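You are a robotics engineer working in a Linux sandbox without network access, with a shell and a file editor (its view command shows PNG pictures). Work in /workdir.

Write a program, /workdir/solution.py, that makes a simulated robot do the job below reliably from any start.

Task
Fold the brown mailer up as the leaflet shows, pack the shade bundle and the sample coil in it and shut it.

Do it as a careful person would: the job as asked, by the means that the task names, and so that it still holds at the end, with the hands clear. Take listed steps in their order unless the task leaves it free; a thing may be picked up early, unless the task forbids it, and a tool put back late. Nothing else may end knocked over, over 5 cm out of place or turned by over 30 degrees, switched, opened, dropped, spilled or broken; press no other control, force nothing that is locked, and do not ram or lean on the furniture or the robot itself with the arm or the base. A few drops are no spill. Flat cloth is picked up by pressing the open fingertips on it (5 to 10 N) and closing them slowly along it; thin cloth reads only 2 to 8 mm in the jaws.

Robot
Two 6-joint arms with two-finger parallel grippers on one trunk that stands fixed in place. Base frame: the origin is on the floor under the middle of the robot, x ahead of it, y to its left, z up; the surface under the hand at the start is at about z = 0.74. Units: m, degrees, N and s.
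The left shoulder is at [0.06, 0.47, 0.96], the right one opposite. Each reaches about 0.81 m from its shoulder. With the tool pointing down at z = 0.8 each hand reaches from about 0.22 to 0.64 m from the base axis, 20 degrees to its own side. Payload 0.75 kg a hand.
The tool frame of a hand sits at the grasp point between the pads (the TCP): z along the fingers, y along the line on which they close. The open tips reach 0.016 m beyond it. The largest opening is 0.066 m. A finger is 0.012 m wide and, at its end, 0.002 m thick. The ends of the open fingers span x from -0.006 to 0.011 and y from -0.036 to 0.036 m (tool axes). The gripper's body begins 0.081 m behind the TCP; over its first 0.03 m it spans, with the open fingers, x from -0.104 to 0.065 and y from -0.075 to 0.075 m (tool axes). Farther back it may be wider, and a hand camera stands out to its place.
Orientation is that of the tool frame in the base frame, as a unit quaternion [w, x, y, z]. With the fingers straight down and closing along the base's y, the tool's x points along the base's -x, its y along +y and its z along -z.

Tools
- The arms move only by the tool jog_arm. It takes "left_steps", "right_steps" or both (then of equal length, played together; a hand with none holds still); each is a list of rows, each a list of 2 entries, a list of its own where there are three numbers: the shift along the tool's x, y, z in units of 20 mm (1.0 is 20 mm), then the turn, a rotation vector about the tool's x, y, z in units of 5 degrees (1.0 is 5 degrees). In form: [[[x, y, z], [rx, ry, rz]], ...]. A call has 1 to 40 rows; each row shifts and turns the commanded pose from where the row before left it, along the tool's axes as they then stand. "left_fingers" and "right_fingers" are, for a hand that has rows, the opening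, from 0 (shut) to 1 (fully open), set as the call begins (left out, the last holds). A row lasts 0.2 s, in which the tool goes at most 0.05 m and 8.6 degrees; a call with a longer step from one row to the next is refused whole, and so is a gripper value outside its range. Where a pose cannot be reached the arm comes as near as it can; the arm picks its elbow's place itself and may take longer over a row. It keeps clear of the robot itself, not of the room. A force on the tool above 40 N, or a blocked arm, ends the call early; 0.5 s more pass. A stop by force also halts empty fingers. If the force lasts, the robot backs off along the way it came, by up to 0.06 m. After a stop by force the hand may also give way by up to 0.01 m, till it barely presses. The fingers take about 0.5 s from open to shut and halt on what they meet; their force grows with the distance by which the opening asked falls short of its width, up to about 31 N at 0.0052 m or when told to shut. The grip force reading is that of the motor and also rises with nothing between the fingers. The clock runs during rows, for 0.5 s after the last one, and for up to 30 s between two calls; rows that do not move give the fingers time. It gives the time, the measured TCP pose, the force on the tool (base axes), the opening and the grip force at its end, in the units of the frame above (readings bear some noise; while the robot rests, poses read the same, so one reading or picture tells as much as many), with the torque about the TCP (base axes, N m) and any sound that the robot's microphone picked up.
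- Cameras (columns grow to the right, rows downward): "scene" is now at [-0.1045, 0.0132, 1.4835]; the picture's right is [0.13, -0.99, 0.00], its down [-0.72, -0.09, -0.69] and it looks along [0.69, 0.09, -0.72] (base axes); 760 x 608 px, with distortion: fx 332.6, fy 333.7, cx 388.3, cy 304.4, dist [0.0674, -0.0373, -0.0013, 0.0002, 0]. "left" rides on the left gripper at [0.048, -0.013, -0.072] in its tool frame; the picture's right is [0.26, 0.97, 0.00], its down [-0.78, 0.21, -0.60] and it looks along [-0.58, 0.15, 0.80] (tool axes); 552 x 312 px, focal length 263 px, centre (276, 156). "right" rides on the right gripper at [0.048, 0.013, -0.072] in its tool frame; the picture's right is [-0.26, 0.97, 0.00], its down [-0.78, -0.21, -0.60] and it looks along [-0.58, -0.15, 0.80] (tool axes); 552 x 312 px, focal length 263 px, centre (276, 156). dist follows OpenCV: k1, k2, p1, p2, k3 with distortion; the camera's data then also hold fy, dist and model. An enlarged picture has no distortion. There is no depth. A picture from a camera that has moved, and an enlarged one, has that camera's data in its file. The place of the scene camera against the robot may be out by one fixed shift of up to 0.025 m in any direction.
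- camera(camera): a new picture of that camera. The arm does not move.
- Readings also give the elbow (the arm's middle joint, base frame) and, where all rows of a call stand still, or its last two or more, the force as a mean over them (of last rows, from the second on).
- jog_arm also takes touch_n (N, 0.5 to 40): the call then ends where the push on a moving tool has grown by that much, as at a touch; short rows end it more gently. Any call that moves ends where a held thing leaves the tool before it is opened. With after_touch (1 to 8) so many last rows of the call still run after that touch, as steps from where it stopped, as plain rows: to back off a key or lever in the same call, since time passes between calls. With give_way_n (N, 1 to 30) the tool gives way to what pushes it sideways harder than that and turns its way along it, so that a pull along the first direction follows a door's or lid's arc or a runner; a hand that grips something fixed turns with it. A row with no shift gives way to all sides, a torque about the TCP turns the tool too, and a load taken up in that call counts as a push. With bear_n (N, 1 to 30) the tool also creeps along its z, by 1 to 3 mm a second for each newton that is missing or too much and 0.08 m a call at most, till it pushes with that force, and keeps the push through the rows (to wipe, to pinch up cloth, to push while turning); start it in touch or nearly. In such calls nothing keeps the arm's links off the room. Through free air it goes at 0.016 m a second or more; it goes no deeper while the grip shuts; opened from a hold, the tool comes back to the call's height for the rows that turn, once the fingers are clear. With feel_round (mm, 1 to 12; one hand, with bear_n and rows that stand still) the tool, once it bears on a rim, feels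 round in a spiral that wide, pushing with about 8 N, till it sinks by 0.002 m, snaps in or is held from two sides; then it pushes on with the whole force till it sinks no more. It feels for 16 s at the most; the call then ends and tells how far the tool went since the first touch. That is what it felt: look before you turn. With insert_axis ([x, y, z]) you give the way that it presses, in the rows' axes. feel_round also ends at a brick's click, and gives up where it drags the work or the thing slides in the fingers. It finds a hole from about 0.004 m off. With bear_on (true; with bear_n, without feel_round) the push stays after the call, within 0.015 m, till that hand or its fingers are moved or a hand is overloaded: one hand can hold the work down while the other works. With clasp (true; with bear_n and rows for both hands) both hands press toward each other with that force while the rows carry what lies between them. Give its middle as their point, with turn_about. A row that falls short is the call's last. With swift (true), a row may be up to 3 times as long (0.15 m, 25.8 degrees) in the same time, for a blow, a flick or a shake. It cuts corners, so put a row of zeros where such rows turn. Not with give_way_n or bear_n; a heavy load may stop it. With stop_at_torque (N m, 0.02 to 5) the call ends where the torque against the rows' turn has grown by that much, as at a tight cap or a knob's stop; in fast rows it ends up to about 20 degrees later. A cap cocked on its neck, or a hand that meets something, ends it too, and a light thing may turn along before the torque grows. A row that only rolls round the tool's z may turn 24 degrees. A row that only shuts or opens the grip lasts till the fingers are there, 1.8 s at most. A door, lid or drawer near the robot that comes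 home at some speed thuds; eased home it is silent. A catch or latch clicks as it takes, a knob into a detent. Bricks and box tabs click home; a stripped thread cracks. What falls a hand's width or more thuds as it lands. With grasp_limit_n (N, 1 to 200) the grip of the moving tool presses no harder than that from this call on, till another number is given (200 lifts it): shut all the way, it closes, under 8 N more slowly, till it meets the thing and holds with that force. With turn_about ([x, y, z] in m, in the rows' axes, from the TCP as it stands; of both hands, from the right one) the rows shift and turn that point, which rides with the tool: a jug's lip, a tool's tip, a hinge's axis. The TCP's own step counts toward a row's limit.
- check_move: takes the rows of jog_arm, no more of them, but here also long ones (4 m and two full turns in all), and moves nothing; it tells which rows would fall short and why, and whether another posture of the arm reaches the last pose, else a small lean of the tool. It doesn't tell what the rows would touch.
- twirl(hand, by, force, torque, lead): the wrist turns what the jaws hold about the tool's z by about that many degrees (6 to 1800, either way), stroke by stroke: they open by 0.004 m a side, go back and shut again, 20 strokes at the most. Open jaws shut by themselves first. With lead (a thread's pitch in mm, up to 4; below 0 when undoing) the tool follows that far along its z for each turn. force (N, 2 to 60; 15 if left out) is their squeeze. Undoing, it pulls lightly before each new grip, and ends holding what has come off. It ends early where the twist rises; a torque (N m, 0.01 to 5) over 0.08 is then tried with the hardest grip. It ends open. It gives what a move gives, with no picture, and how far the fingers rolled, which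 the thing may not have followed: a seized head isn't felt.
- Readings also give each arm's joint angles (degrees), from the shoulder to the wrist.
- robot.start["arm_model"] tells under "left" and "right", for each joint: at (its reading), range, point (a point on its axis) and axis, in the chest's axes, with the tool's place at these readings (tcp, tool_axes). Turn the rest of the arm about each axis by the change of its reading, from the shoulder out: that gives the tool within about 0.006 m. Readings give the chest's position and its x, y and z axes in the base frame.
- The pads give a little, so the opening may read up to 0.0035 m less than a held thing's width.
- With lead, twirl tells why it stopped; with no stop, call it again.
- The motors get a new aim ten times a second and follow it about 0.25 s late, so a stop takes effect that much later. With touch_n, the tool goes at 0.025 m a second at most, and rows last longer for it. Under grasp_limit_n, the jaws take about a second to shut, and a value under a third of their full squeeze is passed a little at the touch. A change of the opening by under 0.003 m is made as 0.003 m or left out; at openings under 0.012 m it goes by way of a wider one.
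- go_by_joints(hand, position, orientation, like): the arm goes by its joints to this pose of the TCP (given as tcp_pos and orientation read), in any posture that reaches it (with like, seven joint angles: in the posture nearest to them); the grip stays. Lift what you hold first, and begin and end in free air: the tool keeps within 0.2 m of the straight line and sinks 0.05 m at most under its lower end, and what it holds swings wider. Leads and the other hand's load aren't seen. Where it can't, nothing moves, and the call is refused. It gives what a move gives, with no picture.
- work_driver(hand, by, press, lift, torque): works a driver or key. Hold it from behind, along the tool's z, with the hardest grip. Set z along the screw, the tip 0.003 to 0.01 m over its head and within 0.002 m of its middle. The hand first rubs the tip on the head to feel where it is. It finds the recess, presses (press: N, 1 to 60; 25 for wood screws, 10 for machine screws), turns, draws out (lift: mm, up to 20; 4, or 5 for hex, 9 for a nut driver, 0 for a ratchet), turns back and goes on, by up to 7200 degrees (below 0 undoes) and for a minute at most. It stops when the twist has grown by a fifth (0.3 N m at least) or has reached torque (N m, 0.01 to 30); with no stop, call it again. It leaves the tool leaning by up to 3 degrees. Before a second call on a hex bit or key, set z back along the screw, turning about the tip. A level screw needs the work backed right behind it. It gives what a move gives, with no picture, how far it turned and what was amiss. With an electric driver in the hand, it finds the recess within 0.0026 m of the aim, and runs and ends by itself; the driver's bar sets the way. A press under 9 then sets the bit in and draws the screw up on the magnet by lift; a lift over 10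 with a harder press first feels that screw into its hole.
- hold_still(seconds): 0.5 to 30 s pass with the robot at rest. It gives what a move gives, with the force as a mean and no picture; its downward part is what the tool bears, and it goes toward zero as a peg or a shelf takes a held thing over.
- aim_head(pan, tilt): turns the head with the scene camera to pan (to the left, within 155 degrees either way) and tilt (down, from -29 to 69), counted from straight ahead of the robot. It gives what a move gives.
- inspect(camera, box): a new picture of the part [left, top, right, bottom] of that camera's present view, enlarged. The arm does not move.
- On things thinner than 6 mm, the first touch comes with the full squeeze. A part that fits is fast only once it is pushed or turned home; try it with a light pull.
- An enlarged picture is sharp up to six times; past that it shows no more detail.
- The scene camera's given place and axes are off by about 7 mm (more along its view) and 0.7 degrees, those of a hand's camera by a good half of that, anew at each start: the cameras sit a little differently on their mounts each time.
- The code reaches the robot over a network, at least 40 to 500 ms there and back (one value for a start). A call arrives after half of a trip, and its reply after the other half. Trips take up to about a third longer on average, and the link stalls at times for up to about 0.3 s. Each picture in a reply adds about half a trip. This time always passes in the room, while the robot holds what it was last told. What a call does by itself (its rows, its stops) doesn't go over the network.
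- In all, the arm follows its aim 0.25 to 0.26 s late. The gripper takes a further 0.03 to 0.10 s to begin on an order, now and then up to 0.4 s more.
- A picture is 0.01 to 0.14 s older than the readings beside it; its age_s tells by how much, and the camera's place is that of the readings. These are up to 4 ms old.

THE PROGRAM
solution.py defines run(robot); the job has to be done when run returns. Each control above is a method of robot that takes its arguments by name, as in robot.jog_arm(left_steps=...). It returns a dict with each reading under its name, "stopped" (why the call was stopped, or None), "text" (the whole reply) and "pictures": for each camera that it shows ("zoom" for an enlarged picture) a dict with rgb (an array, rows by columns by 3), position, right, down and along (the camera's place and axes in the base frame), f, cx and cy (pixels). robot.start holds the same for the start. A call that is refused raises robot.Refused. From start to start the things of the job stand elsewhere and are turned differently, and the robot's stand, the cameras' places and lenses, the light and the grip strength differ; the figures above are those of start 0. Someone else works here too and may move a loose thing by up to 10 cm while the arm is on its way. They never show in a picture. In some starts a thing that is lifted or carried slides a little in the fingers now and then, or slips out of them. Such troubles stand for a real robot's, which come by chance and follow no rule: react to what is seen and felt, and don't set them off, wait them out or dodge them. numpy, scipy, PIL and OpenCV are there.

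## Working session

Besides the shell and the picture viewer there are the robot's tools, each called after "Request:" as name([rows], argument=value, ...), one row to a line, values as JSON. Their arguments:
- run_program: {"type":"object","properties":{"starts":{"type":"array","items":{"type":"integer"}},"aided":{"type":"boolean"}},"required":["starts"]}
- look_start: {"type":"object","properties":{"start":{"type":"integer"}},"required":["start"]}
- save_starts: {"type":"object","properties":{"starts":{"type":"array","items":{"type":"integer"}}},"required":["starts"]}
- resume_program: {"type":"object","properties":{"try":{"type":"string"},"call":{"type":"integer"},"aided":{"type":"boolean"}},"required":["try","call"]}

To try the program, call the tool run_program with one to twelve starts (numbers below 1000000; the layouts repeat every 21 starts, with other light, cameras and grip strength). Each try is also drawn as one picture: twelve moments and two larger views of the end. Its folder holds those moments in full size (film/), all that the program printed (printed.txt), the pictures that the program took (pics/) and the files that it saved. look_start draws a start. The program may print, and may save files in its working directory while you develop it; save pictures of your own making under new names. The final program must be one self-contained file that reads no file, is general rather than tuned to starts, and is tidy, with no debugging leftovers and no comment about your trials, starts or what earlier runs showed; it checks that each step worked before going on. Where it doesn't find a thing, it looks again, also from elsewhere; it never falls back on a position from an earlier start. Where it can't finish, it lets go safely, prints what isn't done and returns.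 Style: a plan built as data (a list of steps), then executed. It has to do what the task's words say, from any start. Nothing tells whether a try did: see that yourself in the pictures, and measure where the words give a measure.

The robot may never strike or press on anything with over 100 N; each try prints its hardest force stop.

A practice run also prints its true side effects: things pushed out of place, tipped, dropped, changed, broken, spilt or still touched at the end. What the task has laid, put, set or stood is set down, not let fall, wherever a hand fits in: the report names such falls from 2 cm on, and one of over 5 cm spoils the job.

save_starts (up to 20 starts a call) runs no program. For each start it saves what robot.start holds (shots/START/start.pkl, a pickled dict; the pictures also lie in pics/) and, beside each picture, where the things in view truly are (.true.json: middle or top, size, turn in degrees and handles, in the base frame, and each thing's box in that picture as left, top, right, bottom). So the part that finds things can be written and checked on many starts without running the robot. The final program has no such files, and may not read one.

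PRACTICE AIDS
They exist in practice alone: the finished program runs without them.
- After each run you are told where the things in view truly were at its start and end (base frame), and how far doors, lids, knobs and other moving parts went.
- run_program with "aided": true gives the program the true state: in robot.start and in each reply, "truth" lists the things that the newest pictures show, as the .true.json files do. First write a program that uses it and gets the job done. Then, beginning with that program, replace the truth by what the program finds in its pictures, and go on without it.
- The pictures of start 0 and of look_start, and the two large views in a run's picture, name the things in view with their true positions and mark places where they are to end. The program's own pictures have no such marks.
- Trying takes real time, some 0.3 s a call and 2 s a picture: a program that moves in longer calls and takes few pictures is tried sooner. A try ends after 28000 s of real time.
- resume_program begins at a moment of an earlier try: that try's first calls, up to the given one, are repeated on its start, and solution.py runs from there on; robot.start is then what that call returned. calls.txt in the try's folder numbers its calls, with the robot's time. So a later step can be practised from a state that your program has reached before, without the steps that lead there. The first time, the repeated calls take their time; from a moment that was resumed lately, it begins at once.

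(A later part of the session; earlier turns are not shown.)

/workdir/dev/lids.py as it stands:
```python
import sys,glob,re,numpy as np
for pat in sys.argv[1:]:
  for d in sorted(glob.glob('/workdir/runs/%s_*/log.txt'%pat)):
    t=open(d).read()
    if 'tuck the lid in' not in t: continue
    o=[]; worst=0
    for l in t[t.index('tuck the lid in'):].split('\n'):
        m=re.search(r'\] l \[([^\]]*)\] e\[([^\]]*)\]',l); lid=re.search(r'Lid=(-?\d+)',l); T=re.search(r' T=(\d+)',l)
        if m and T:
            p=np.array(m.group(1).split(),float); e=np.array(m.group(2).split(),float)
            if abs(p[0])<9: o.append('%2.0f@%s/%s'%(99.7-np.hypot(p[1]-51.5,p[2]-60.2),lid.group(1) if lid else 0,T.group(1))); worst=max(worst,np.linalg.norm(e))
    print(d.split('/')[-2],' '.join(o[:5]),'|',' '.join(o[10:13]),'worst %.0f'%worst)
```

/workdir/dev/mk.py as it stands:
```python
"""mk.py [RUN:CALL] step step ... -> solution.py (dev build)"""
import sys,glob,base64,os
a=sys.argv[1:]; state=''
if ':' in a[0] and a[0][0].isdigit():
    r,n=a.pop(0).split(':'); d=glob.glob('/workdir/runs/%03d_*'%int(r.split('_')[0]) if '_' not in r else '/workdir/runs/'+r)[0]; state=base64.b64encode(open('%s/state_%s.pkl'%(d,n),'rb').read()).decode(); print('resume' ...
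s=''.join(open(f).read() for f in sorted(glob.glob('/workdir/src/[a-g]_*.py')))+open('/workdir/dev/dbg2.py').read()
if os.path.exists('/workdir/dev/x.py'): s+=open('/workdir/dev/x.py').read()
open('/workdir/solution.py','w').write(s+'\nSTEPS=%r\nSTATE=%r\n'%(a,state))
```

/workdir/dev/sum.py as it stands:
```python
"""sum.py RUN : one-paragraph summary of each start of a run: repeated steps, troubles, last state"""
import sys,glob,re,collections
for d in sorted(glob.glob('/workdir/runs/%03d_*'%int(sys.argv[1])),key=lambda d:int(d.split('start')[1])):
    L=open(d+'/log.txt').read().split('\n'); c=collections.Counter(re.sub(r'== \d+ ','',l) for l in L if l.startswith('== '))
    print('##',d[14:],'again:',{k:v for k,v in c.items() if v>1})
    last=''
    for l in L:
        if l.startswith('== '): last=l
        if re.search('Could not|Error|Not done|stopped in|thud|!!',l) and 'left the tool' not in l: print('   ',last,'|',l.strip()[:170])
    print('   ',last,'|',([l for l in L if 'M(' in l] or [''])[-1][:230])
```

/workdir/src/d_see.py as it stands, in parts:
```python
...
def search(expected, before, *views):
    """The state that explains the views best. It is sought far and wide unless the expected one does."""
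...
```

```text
truly, at the start (base frame, m): brown mailer middle [0.334, -0.081, 0.741], turned -118.0 degrees; shade bundle middle [0.396, -0.364, 0.748], turned -169.0 degrees; brown mailer inside top [0.338, -0.083, 0.743], turned -118.0 degrees; sample coil middle [0.505, 0.374, 0.749], turned -166.0 degrees; brown mailer right back ear middle [0.35, -0.218, 0.741], turned to 0.0 degrees (shut 90.0, open 0.0); brown mailer right lid wing middle [0.426, -0.248, 0.741], turned to 0.0 degrees (shut 90.0, open 0.0); brown mailer right outer wall middle [0.275, -0.189, 0.741], turned to -0.0 degrees (shut 90.0, open 0.0); brown mailer right wall top middle [0.26, -0.218, 0.741], turned to -0.0 degrees (shut 90.0, open 0.0); brown mailer back wall middle [0.405, -0.12, 0.741], turned to -0.0 degrees (shut 90.0, open 0.0); brown mailer lid middle [0.475, -0.157, 0.741], turned to -0.0 degrees (shut 90.0, open 0.0); brown mailer right inner wall middle [0.244, -0.246, 0.741], turned to -0.0 degrees (shut 90.0, open 0.0); brown mailer left front ear middle [0.318, 0.056, 0.741], turned to -0.0 degrees (shut 90.0, open 0.0); brown mailer left wall top middle [0.408, 0.056, 0.741], turned to -0.0 degrees (shut 90.0, open 0.0); brown mailer left inner wall middle [0.424, 0.084, 0.741], turned to -0.0 degrees (shut 90.0, open 0.0); brown mailer left outer wall middle [0.393, 0.027, 0.741], turned to -0.0 degrees (shut 90.0, open 0.0); brown mailer tuck flap middle [0.542, -0.193, 0.741], turned to -0.0 degrees (shut 90.0, open 0.0)
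truly, at the end (base frame, m): brown mailer middle [0.352, 0.008, 0.741], turned -88.0 degrees; brown mailer left wall top middle [0.349, 0.098, 0.801], turned to 88.8 degrees (shut 90.0, open 0.0); brown mailer left outer wall middle [0.349, 0.101, 0.771], turned to 89.5 degrees (shut 90.0, open 0.0); brown mailer right wall top middle [0.356, -0.082, 0.801], turned to 88.4 degrees (shut 90.0, open 0.0); brown mailer left front ear middle [0.32, 0.097, 0.77], turned to 89.4 degrees (shut 90.0, open 0.0); brown mailer left inner wall middle [0.349, 0.094, 0.772], turned to 90.5 degrees (shut 90.0, open 0.0); brown mailer left lid wing middle [0.351, 0.086, 0.777], turned to 99.6 degrees (shut 90.0, open 0.0); brown mailer right outer wall middle [0.356, -0.086, 0.771], turned to 89.5 degrees (shut 90.0, open 0.0); brown mailer right front ear middle [0.326, -0.083, 0.77], turned to 89.4 degrees (shut 90.0, open 0.0); brown mailer right inner wall middle [0.356, -0.079, 0.772], turned to 90.9 degrees (shut 90.0, open 0.0); brown mailer right lid wing middle [0.356, -0.071, 0.777], turned to 99.5 degrees (shut 90.0, open 0.0); brown mailer lid middle [0.353, 0.008, 0.798], turned to 91.4 degrees (shut 90.0, open 0.0); brown mailer front wall middle [0.301, 0.006, 0.771], turned to 89.2 degrees (shut 90.0, open 0.0); brown mailer tuck flap middle [0.304, 0.006, 0.77], turned to 88.1 degrees (shut 90.0, open 0.0); brown mailer back wall middle [0.403, 0.01, 0.771], turned to 91.2 degrees (shut 90.0, open 0.0)
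truly, parts that move: brown mailer right back ear turns from 90 (shut) to 0 (open) degrees: 0 at the start, -72.5 to 158.9 on the way, 89.5 at the end; brown mailer right lid wing turns from 90 (shut) to 0 (open) degrees: 0 at the start, -15.6 to 172 on the way, 99.5 at the end; brown mailer right outer wall turns from 90 (shut) to 0 (open) degrees: -0 at the start, -0 to 90.4 on the way, 89.5 at the end; brown mailer right wall top turns from 90 (shut) to 0 (open) degrees: -0 at the start, -0.1 to 98.3 on the way, 88.4 at the end; brown mailer back wall turns from 90 (shut) to 0 (open) degrees: -0 at the start, -0.7 to 159.2 on the way, 91.2 at the end; brown mailer lid turns from 90 (shut) to 0 (open) degrees: -0 at the start, -75.1 to 91.4 on the way, 91.4 at the end; brown mailer right inner wall turns from 90 (shut) to 0 (open) degrees: -0 at the start, -0 to 110.2 on the way, 90.9 at the end; brown mailer left front ear turns from 90 (shut) to 0 (open) degrees: -0 at the start, -27.9 to 157.2 on the way, 89.4 at the end

start 119: the program ran to its end; ended at 1101 s after 433 calls; force stops 0; side effects: none; picture: runs/106_start119/film.png
truly, at the start (base frame, m): brown mailer middle [0.446, -0.015, 0.741], turned 124.0 degrees; shade bundle middle [0.421, -0.377, 0.748], turned 159.0 degrees; brown mailer inside top [0.442, -0.017, 0.743], turned 124.0 degrees; sample coil middle [0.476, 0.289, 0.749], turned -86.0 degrees; brown mailer right inner wall middle [0.341, 0.141, 0.741], turned to 0.0 degrees (shut 90.0, open 0.0); brown mailer right wall top middle [0.359, 0.114, 0.741], turned to -0.0 degrees (shut 90.0, open 0.0); brown mailer right outer wall middle [0.377, 0.087, 0.741], turned to -0.0 degrees (shut 90.0, open 0.0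); brown mailer right back ear middle [0.317, 0.034, 0.741], turned to 0.0 degrees (shut 90.0, open 0.0); brown mailer right front ear middle [0.449, 0.122, 0.741], turned to -0.0 degrees (shut 90.0, open 0.0); brown mailer lid middle [0.312, -0.105, 0.741], turned to -0.0 degrees (shut 90.0, open 0.0); brown mailer left lid wing middle [0.37, -0.191, 0.741], turned to 0.0 degrees (shut 90.0, open 0.0); brown mailer tuck flap middle [0.25, -0.147, 0.741], turned to -0.0 degrees (shut 90.0, open 0.0); brown mailer right lid wing middle [0.255, -0.019, 0.741], turned to 0.0 degrees (shut 90.0, open 0.0); brown mailer back wall middle [0.378, -0.06, 0.741], turned to -0.0 degrees (shut 90.0, open 0.0); brown mailer left back ear middle [0.442, -0.153, 0.741], turned to 0.0 degrees (shut 90.0, open 0.0); brown mailer front wall middle [0.513, 0.03, 0.741], turned to 0.0 degrees (shut 90.0, open 0.0)
truly, at the end (base frame, m): brown mailer middle [0.36, 0.004, 0.741], turned -88.0 degrees; brown mailer left wall top middle [0.356, 0.094, 0.801], turned to 88.2 degrees (shut 90.0, open 0.0); brown mailer right wall top middle [0.363, -0.086, 0.801], turned to 88.7 degrees (shut 90.0, open 0.0); brown mailer left outer wall middle [0.356, 0.098, 0.771], turned to 89.5 degrees (shut 90.0, open 0.0); brown mailer left front ear middle [0.327, 0.093, 0.77], turned to 89.4 degrees (shut 90.0, open 0.0); brown mailer left inner wall middle [0.356, 0.091, 0.772], turned to 91.1 degrees (shut 90.0, open 0.0); brown mailer right outer wall middle [0.363, -0.089, 0.771], turned to 89.5 degrees (shut 90.0, open 0.0); brown mailer right front ear middle [0.334, -0.087, 0.77], turned to 89.4 degrees (shut 90.0, open 0.0); brown mailer left lid wing middle [0.358, 0.083, 0.777], turned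 to 99.3 degrees (shut 90.0, open 0.0); brown mailer right inner wall middle [0.363, -0.082, 0.772], turned to 90.6 degrees (shut 90.0, open 0.0); brown mailer right lid wing middle [0.364, -0.074, 0.777], turned to 100.4 degrees (shut 90.0, open 0.0); brown mailer lid middle [0.36, 0.004, 0.798], turned to 91.5 degrees (shut 90.0, open 0.0); brown mailer front wall middle [0.308, 0.002, 0.771], turned to 89.2 degrees (shut 90.0, open 0.0); brown mailer tuck flap middle [0.311, 0.003, 0.77], turned to 88.1 degrees (shut 90.0, open 0.0); brown mailer back wall middle [0.41, 0.006, 0.771], turned to 91.2 degrees (shut 90.0, open 0.0)
truly, parts that move: brown mailer right inner wall turns from 90 (shut) to 0 (open) degrees: 0 at the start, 0 to 111.4 on the way, 90.6 at the end; brown mailer right wall top turns from 90 (shut) to 0 (open) degrees: -0 at the start, -0 to 98.9 on the way, 88.7 at the end; brown mailer right outer wall turns from 90 (shut) to 0 (open) degrees: -0 at the start, -0.2 to 90.5 on the way, 89.5 at the end; brown mailer right back ear turns from 90 (shut) to 0 (open) degrees: 0 at the start, -68.1 to 163.8 on the way, 89.5 at the end; brown mailer right front ear turns from 90 (shut) to 0 (open) degrees: -0 at the start, -29.1 to 153.8 on the way, 89.4 at the end; brown mailer lid turns from 90 (shut) to 0 (open) degrees: -0 at the start, -74.3 to 91.5 on the way, 91.5 at the end; brown mailer left lid wing turns from 90 (shut) to 0 (open) degrees: 0 at the start, -1.2 to 172 on the way, 99.3 at the end; brown mailer tuck flap turns from 90 (shut) to 0 (open) degrees: -0 at the start, -0 to 118 on the way, 88.1 at the end

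start 120: the program ran to its end; ended at 1078 s after 402 calls; force stops 0; side effects: none; picture: runs/106_start120/film.png
truly, at the start (base frame, m): brown mailer middle [0.393, 0.064, 0.741], turned 28.0 degrees; shade bundle middle [0.561, -0.28, 0.748], turned -24.0 degrees; brown mailer inside top [0.391, 0.067, 0.743], turned 28.0 degrees; sample coil middle [0.507, 0.28, 0.749], turned 57.0 degrees; brown mailer back wall middle [0.355, 0.136, 0.741], turned to -0.0 degrees (shut 90.0, open 0.0); brown mailer lid middle [0.318, 0.206, 0.741], turned to -0.0 degrees (shut 90.0, open 0.0); brown mailer left back ear middle [0.256, 0.082, 0.741], turned to 0.0 degrees (shut 90.0, open 0.0); brown mailer left lid wing middle [0.227, 0.158, 0.741], turned to 0.0 degrees (shut 90.0, open 0.0); brown mailer tuck flap middle [0.283, 0.273, 0.741], turned to -0.0 degrees (shut 90.0, open 0.0); brown mailer right back ear middle [0.455, 0.187, 0.741], turned to 0.0 degrees (shut 90.0, open 0.0); brown mailer right lid wing middle [0.41, 0.254, 0.741], turned to 0.0 degrees (shut 90.0, open 0.0); brown mailer left outer wall middle [0.284, 0.007, 0.741], turned to -0.0 degrees (shut 90.0, open 0.0); brown mailer left wall top middle [0.255, -0.008, 0.741], turned to -0.0 degrees (shut 90.0, open 0.0); brown mailer right outer wall middle [0.502, 0.121, 0.741], turned to -0.0 degrees (shut 90.0, open 0.0); brown mailer front wall middle [0.43, -0.008, 0.741], turned to 0.0 degrees (shut 90.0, open 0.0); brown mailer left inner wall middle [0.226, -0.023, 0.741], turned to -0.0 degrees (shut 90.0, open 0.0)
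truly, at the end (base frame, m): brown mailer middle [0.352, -0.001, 0.741], turned -91.0 degrees; brown mailer left wall top middle [0.353, 0.089, 0.801], turned to 88.8 degrees (shut 90.0, open 0.0); brown mailer right wall top middle [0.35, -0.091, 0.801], turned to 88.6 degrees (shut 90.0, open 0.0); brown mailer left outer wall middle [0.353, 0.093, 0.771], turned to 89.5 degrees (shut 90.0, open 0.0); brown mailer left front ear middle [0.324, 0.09, 0.77], turned to 89.4 degrees (shut 90.0, open 0.0); brown mailer right outer wall middle [0.35, -0.094, 0.771], turned to 89.5 degrees (shut 90.0, open 0.0); brown mailer left inner wall middle [0.353, 0.085, 0.772], turned to 90.5 degrees (shut 90.0, open 0.0); brown mailer right front ear middle [0.32, -0.09, 0.77], turned to 89.4 degrees (shut 90.0, open 0.0); brown mailer left lid wing middle [0.354, 0.078, 0.777], turned to 99.4 degrees (shut 90.0, open 0.0); brown mailer right inner wall middle [0.35, -0.087, 0.772], turned to 90.7 degrees (shut 90.0, open 0.0); brown mailer right lid wing middle [0.351, -0.079, 0.777], turned to 99.6 degrees (shut 90.0, open 0.0); brown mailer lid middle [0.352, -0.001, 0.798], turned to 91.5 degrees (shut 90.0, open 0.0); brown mailer front wall middle [0.3, 0.0, 0.771], turned to 89.2 degrees (shut 90.0, open 0.0); brown mailer tuck flap middle [0.303, 0.0, 0.77], turned to 88.1 degrees (shut 90.0, open 0.0); brown mailer back wall middle [0.402, -0.002, 0.771], turned to 91.2 degrees (shut 90.0, open 0.0)
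truly, parts that move: brown mailer back wall turns from 90 (shut) to 0 (open) degrees: -0 at the start, -0.5 to 159.9 on the way, 91.2 at the end; brown mailer lid turns from 90 (shut) to 0 (open) degrees: -0 at the start, -75 to 91.5 on the way, 91.5 at the end; brown mailer left back ear turns from 90 (shut) to 0 (open) degrees: 0 at the start, -74.7 to 160.4 on the way, 89.5 at the end; brown mailer left lid wing turns from 90 (shut) to 0 (open) degrees: 0 at the start, 0 to 172 on the way, 99.4 at the end; brown mailer tuck flap turns from 90 (shut) to 0 (open) degrees: -0 at the start, -0 to 118.2 on the way, 88.1 at the end; brown mailer right back ear turns from 90 (shut) to 0 (open) degrees: 0 at the start, -74.7 to 162 on the way, 89.5 at the end; brown mailer right lid wing turns from 90 (shut) to 0 (open) degrees: 0 at the start, -9.4 to 172 on the way, 99.6 at the end; brown mailer left outer wall turns from 90 (shut) to 0 (open) degrees: -0 at the start, -0 to 90.4 on the way, 89.5 at the end

start 121: the program ran to its end; ended at 1223 s after 421 calls; force stops 0; side effects: none; picture: runs/106_start121/film.png
truly, at the start (base frame, m): brown mailer middle [0.428, 0.073, 0.741], turned 89.0 degrees; shade bundle middle [0.321, -0.32, 0.748], turned -51.0 degrees; brown mailer inside top [0.424, 0.073, 0.743], turned 89.0 degrees; sample coil middle [0.399, 0.38, 0.749], turned -148.0 degrees; brown mailer right inner wall middle [0.432, 0.261, 0.741], turned to -0.0 degrees (shut 90.0, open 0.0); brown mailer right wall top middle [0.431, 0.229, 0.741], turned to -0.0 degrees (shut 90.0, open 0.0); brown mailer right outer wall middle [0.43, 0.196, 0.741], turned to -0.0 degrees (shut 90.0, open 0.0); brown mailer left back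 ear middle [0.347, -0.038, 0.741], turned to 0.0 degrees (shut 90.0, open 0.0); brown mailer right back ear middle [0.351, 0.186, 0.741], turned to 0.0 degrees (shut 90.0, open 0.0); brown mailer left wall top middle [0.426, -0.083, 0.741], turned to -0.0 degrees (shut 90.0, open 0.0); brown mailer left outer wall middle [0.426, -0.05, 0.741], turned to -0.0 degrees (shut 90.0, open 0.0); brown mailer left lid wing middle [0.266, -0.028, 0.741], turned to 0.0 degrees (shut 90.0, open 0.0); brown mailer left inner wall middle [0.425, -0.115, 0.741], turned to -0.0 degrees (shut 90.0, open 0.0); brown mailer right front ear middle [0.51, 0.184, 0.741], turned to -0.0 degrees (shut 90.0, open 0.0); brown mailer back wall middle [0.347, 0.074, 0.741], turned to -0.0 degrees (shut 90.0, open 0.0); brown mailer right lid wing middle [0.269, 0.179, 0.741], turned to 0.0 degrees (shut 90.0, open 0.0)
truly, at the end (base frame, m): brown mailer middle [0.358, -0.004, 0.741], turned -90.0 degrees; brown mailer right wall top middle [0.358, -0.094, 0.8], turned to 91.5 degrees (shut 90.0, open 0.0); brown mailer left wall top middle [0.359, 0.086, 0.801], turned to 88.4 degrees (shut 90.0, open 0.0); brown mailer right outer wall middle [0.358, -0.098, 0.771], turned to 89.5 degrees (shut 90.0, open 0.0); brown mailer left outer wall middle [0.359, 0.089, 0.771], turned to 89.5 degrees (shut 90.0, open 0.0); brown mailer right front ear middle [0.329, -0.094, 0.77], turned to 89.4 degrees (shut 90.0, open 0.0); brown mailer left front ear middle [0.329, 0.086, 0.77], turned to 89.4 degrees (shut 90.0, open 0.0); brown mailer right inner wall middle [0.358, -0.091, 0.772], turned to 87.8 degrees (shut 90.0, open 0.0); brown mailer left inner wall middle [0.359, 0.082, 0.772], turned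 to 90.9 degrees (shut 90.0, open 0.0); brown mailer right lid wing middle [0.359, -0.082, 0.777], turned to 100.2 degrees (shut 90.0, open 0.0); brown mailer left lid wing middle [0.36, 0.074, 0.777], turned to 100.0 degrees (shut 90.0, open 0.0); brown mailer lid middle [0.359, -0.004, 0.798], turned to 91.5 degrees (shut 90.0, open 0.0); brown mailer front wall middle [0.306, -0.004, 0.771], turned to 89.2 degrees (shut 90.0, open 0.0); brown mailer tuck flap middle [0.309, -0.004, 0.77], turned to 88.1 degrees (shut 90.0, open 0.0); brown mailer back wall middle [0.409, -0.004, 0.771], turned to 91.2 degrees (shut 90.0, open 0.0)
truly, parts that move: brown mailer right inner wall turns from 90 (shut) to 0 (open) degrees: -0 at the start, -0 to 111.1 on the way, 87.8 at the end; brown mailer right wall top turns from 90 (shut) to 0 (open) degrees: -0 at the start, -0 to 99 on the way, 91.5 at the end; brown mailer right outer wall turns from 90 (shut) to 0 (open) degrees: -0 at the start, -0 to 90.5 on the way, 89.5 at the end; brown mailer left back ear turns from 90 (shut) to 0 (open) degrees: 0 at the start, -68.2 to 161 on the way, 89.5 at the end; brown mailer right back ear turns from 90 (shut) to 0 (open) degrees: 0 at the start, -68.2 to 161.3 on the way, 89.5 at the end; brown mailer left wall top turns from 90 (shut) to 0 (open) degrees: -0 at the start, -0.1 to 99 on the way, 88.4 at the end; brown mailer left outer wall turns from 90 (shut) to 0 (open) degrees: -0 at the start, -0 to 90.4 on the way, 89.5 at the end; brown mailer left lid wing turns from 90 (shut) to 0 (open) degrees: 0 at the start, -0.3 to 172 on the way, 100 at the end
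```

```bash
cd /workdir; python3 dev/sum.py 106 | cut -c1-200 | sed -e 's/Lfe.*Rw=[0-9]*//'; python3 dev/lids.py 106
rm -rf dev/src_106; cp -r src dev/src_106
```

```text
## 106_start110 again: {'move the bundle out of the way': 2, 'move the coil out of the way': 2, 'lay the blank crosswise': 2}
    == 422 press the lid shut | [432] look 0.79 e(0.2 1.7 0.0)  M(356,2,-90.4) F=89 B=91 Lid=91 T=88 
## 106_start111 again: {'move the bundle out of the way': 2, 'move the coil out of the way': 2, 'lay the blank crosswise': 2, 'pack the coil': 2}
    == 424 press the lid shut | [434] look 0.76 e(0.2 2.0 0.4)  M(357,1,-90.8) F=89 B=91 Lid=92 T=88 
## 106_start112 again: {'move the bundle out of the way': 2, 'lay the blank crosswise': 3}
    == 413 press the lid shut | [423] look 0.78 e(-0.5 1.8 -0.0)  M(359,-3,-90.5) F=89 B=91 Lid=92 T=88 
## 106_start113 again: {'move the bundle out of the way': 2, 'move the coil out of the way': 2, 'lay the blank crosswise': 3}
    == 411 press the lid shut | [421] look 0.83 e(1.5 1.4 -0.2)  M(356,-0,-89.0) F=89 B=91 Lid=92 T=88 
## 106_start114 again: {'move the bundle out of the way': 2, 'move the coil out of the way': 2, 'lay the blank crosswise': 2}
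    == 411 press the lid shut | [421] look 0.81 e(0.5 1.1 -0.1)  M(358,1,-90.6) F=89 B=91 Lid=92 T=88 
## 106_start115 again: {'move the bundle out of the way': 2, 'move the coil out of the way': 2, 'lay the blank crosswise': 3}
    == 410 press the lid shut | [420] look 0.80 e(0.1 0.3 0.3)  M(360,0,-92.8) F=89 B=91 Lid=91 T=88 
## 106_start116 again: {'move the bundle out of the way': 2, 'move the coil out of the way': 2, 'lay the blank crosswise': 2}
    == 404 press the lid shut | [414] look 0.77 e(-0.1 1.6 0.1)  M(357,-2,-89.7) F=89 B=91 Lid=92 T=88 
## 106_start117 again: {'move the coil out of the way': 2, 'lay the blank crosswise': 2}
    == 404 press the lid shut | [414] look 0.78 e(-0.9 0.8 -0.4)  M(356,-3,-88.4) F=89 B=91 Lid=92 T=88 
## 106_start118 again: {'move the bundle out of the way': 2, 'lay the blank crosswise': 2, 'fold the tuck flap': 2}
    == 421 press the lid shut | [431] look 0.81 e(1.0 0.5 0.5)  M(358,6,-89.0) F=89 B=91 Lid=91 T=88 
## 106_start119 again: {'move the bundle out of the way': 2, 'move the coil out of the way': 2, 'lay the blank crosswise': 3, 'pack the bundle': 2}
    == 288 pack the bundle | Could not pack the bundle: the bundle is not between the fingers
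    == 423 press the lid shut | [433] look 0.80 e(-0.5 1.6 -0.1)  M(359,1,-88.2) F=89 B=91 Lid=92 T=88 
## 106_start120 again: {'lay the blank crosswise': 2}
    == 392 press the lid shut | [402] look 0.82 e(-0.1 1.7 0.1)  M(356,1,-91.1) F=89 B=91 Lid=92 T=88 
## 106_start121 again: {'move the bundle out of the way': 2, 'move the coil out of the way': 2, 'lay the blank crosswise': 3}
    == 411 press the lid shut | [421] look 0.77 e(-0.2 1.4 0.2)  M(357,-1,-89.8) F=89 B=91 Lid=92 T=88 
106_start110 10@-44/62 13@-26/62 15@-5/62 13@20/62 11@48/62 | 34@55/115 34@62/116 32@70/110 worst 10
106_start111  8@-45/63 12@-24/63 13@-3/63 13@19/63 12@48/63 | 34@55/114 35@61/115 35@69/115 worst 7
106_start112  9@-44/62 12@-24/62 13@-4/62 12@19/62 12@47/62 | 34@54/114 34@60/115 35@68/115 worst 7
106_start113 11@-43/65 13@-26/65 14@-5/65 14@19/65 13@48/65 | 32@55/112 34@62/114 33@69/115 worst 8
106_start114 10@-42/61 13@-24/61 13@-4/61 12@20/61 10@48/61 | 34@55/115 34@61/116 32@70/111 worst 8
106_start115 11@-42/63 14@-26/63 15@-5/63 14@20/63 12@48/63 | 35@58/116 35@65/116 33@72/112 worst 10
106_start116  8@-44/62 12@-23/62 12@-3/62 12@20/62 10@47/62 | 33@54/113 34@60/115 34@68/115 worst 7
106_start117 10@-43/60 13@-23/60 11@-2/60  9@21/60  8@48/60 | 31@56/111 30@61/111 31@69/111 worst 8
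106_start118 10@-28/68 11@-25/68 11@-6/68 12@17/68 11@46/68 | 33@53/115 34@59/116 33@67/116 worst 6
106_start119 10@-44/62 13@-26/62 15@-5/62 14@19/62 12@48/62 | 35@56/116 35@63/116 35@71/116 worst 9
106_start120 10@-44/63 12@-24/63 14@-3/63 13@20/63 12@48/63 | 34@56/116 34@63/116 35@71/116 worst 8
106_start121 11@-42/63 13@-24/63 14@-5/63 12@20/63 10@49/63 | 34@56/116 34@63/116 34@69/116 worst 7
```

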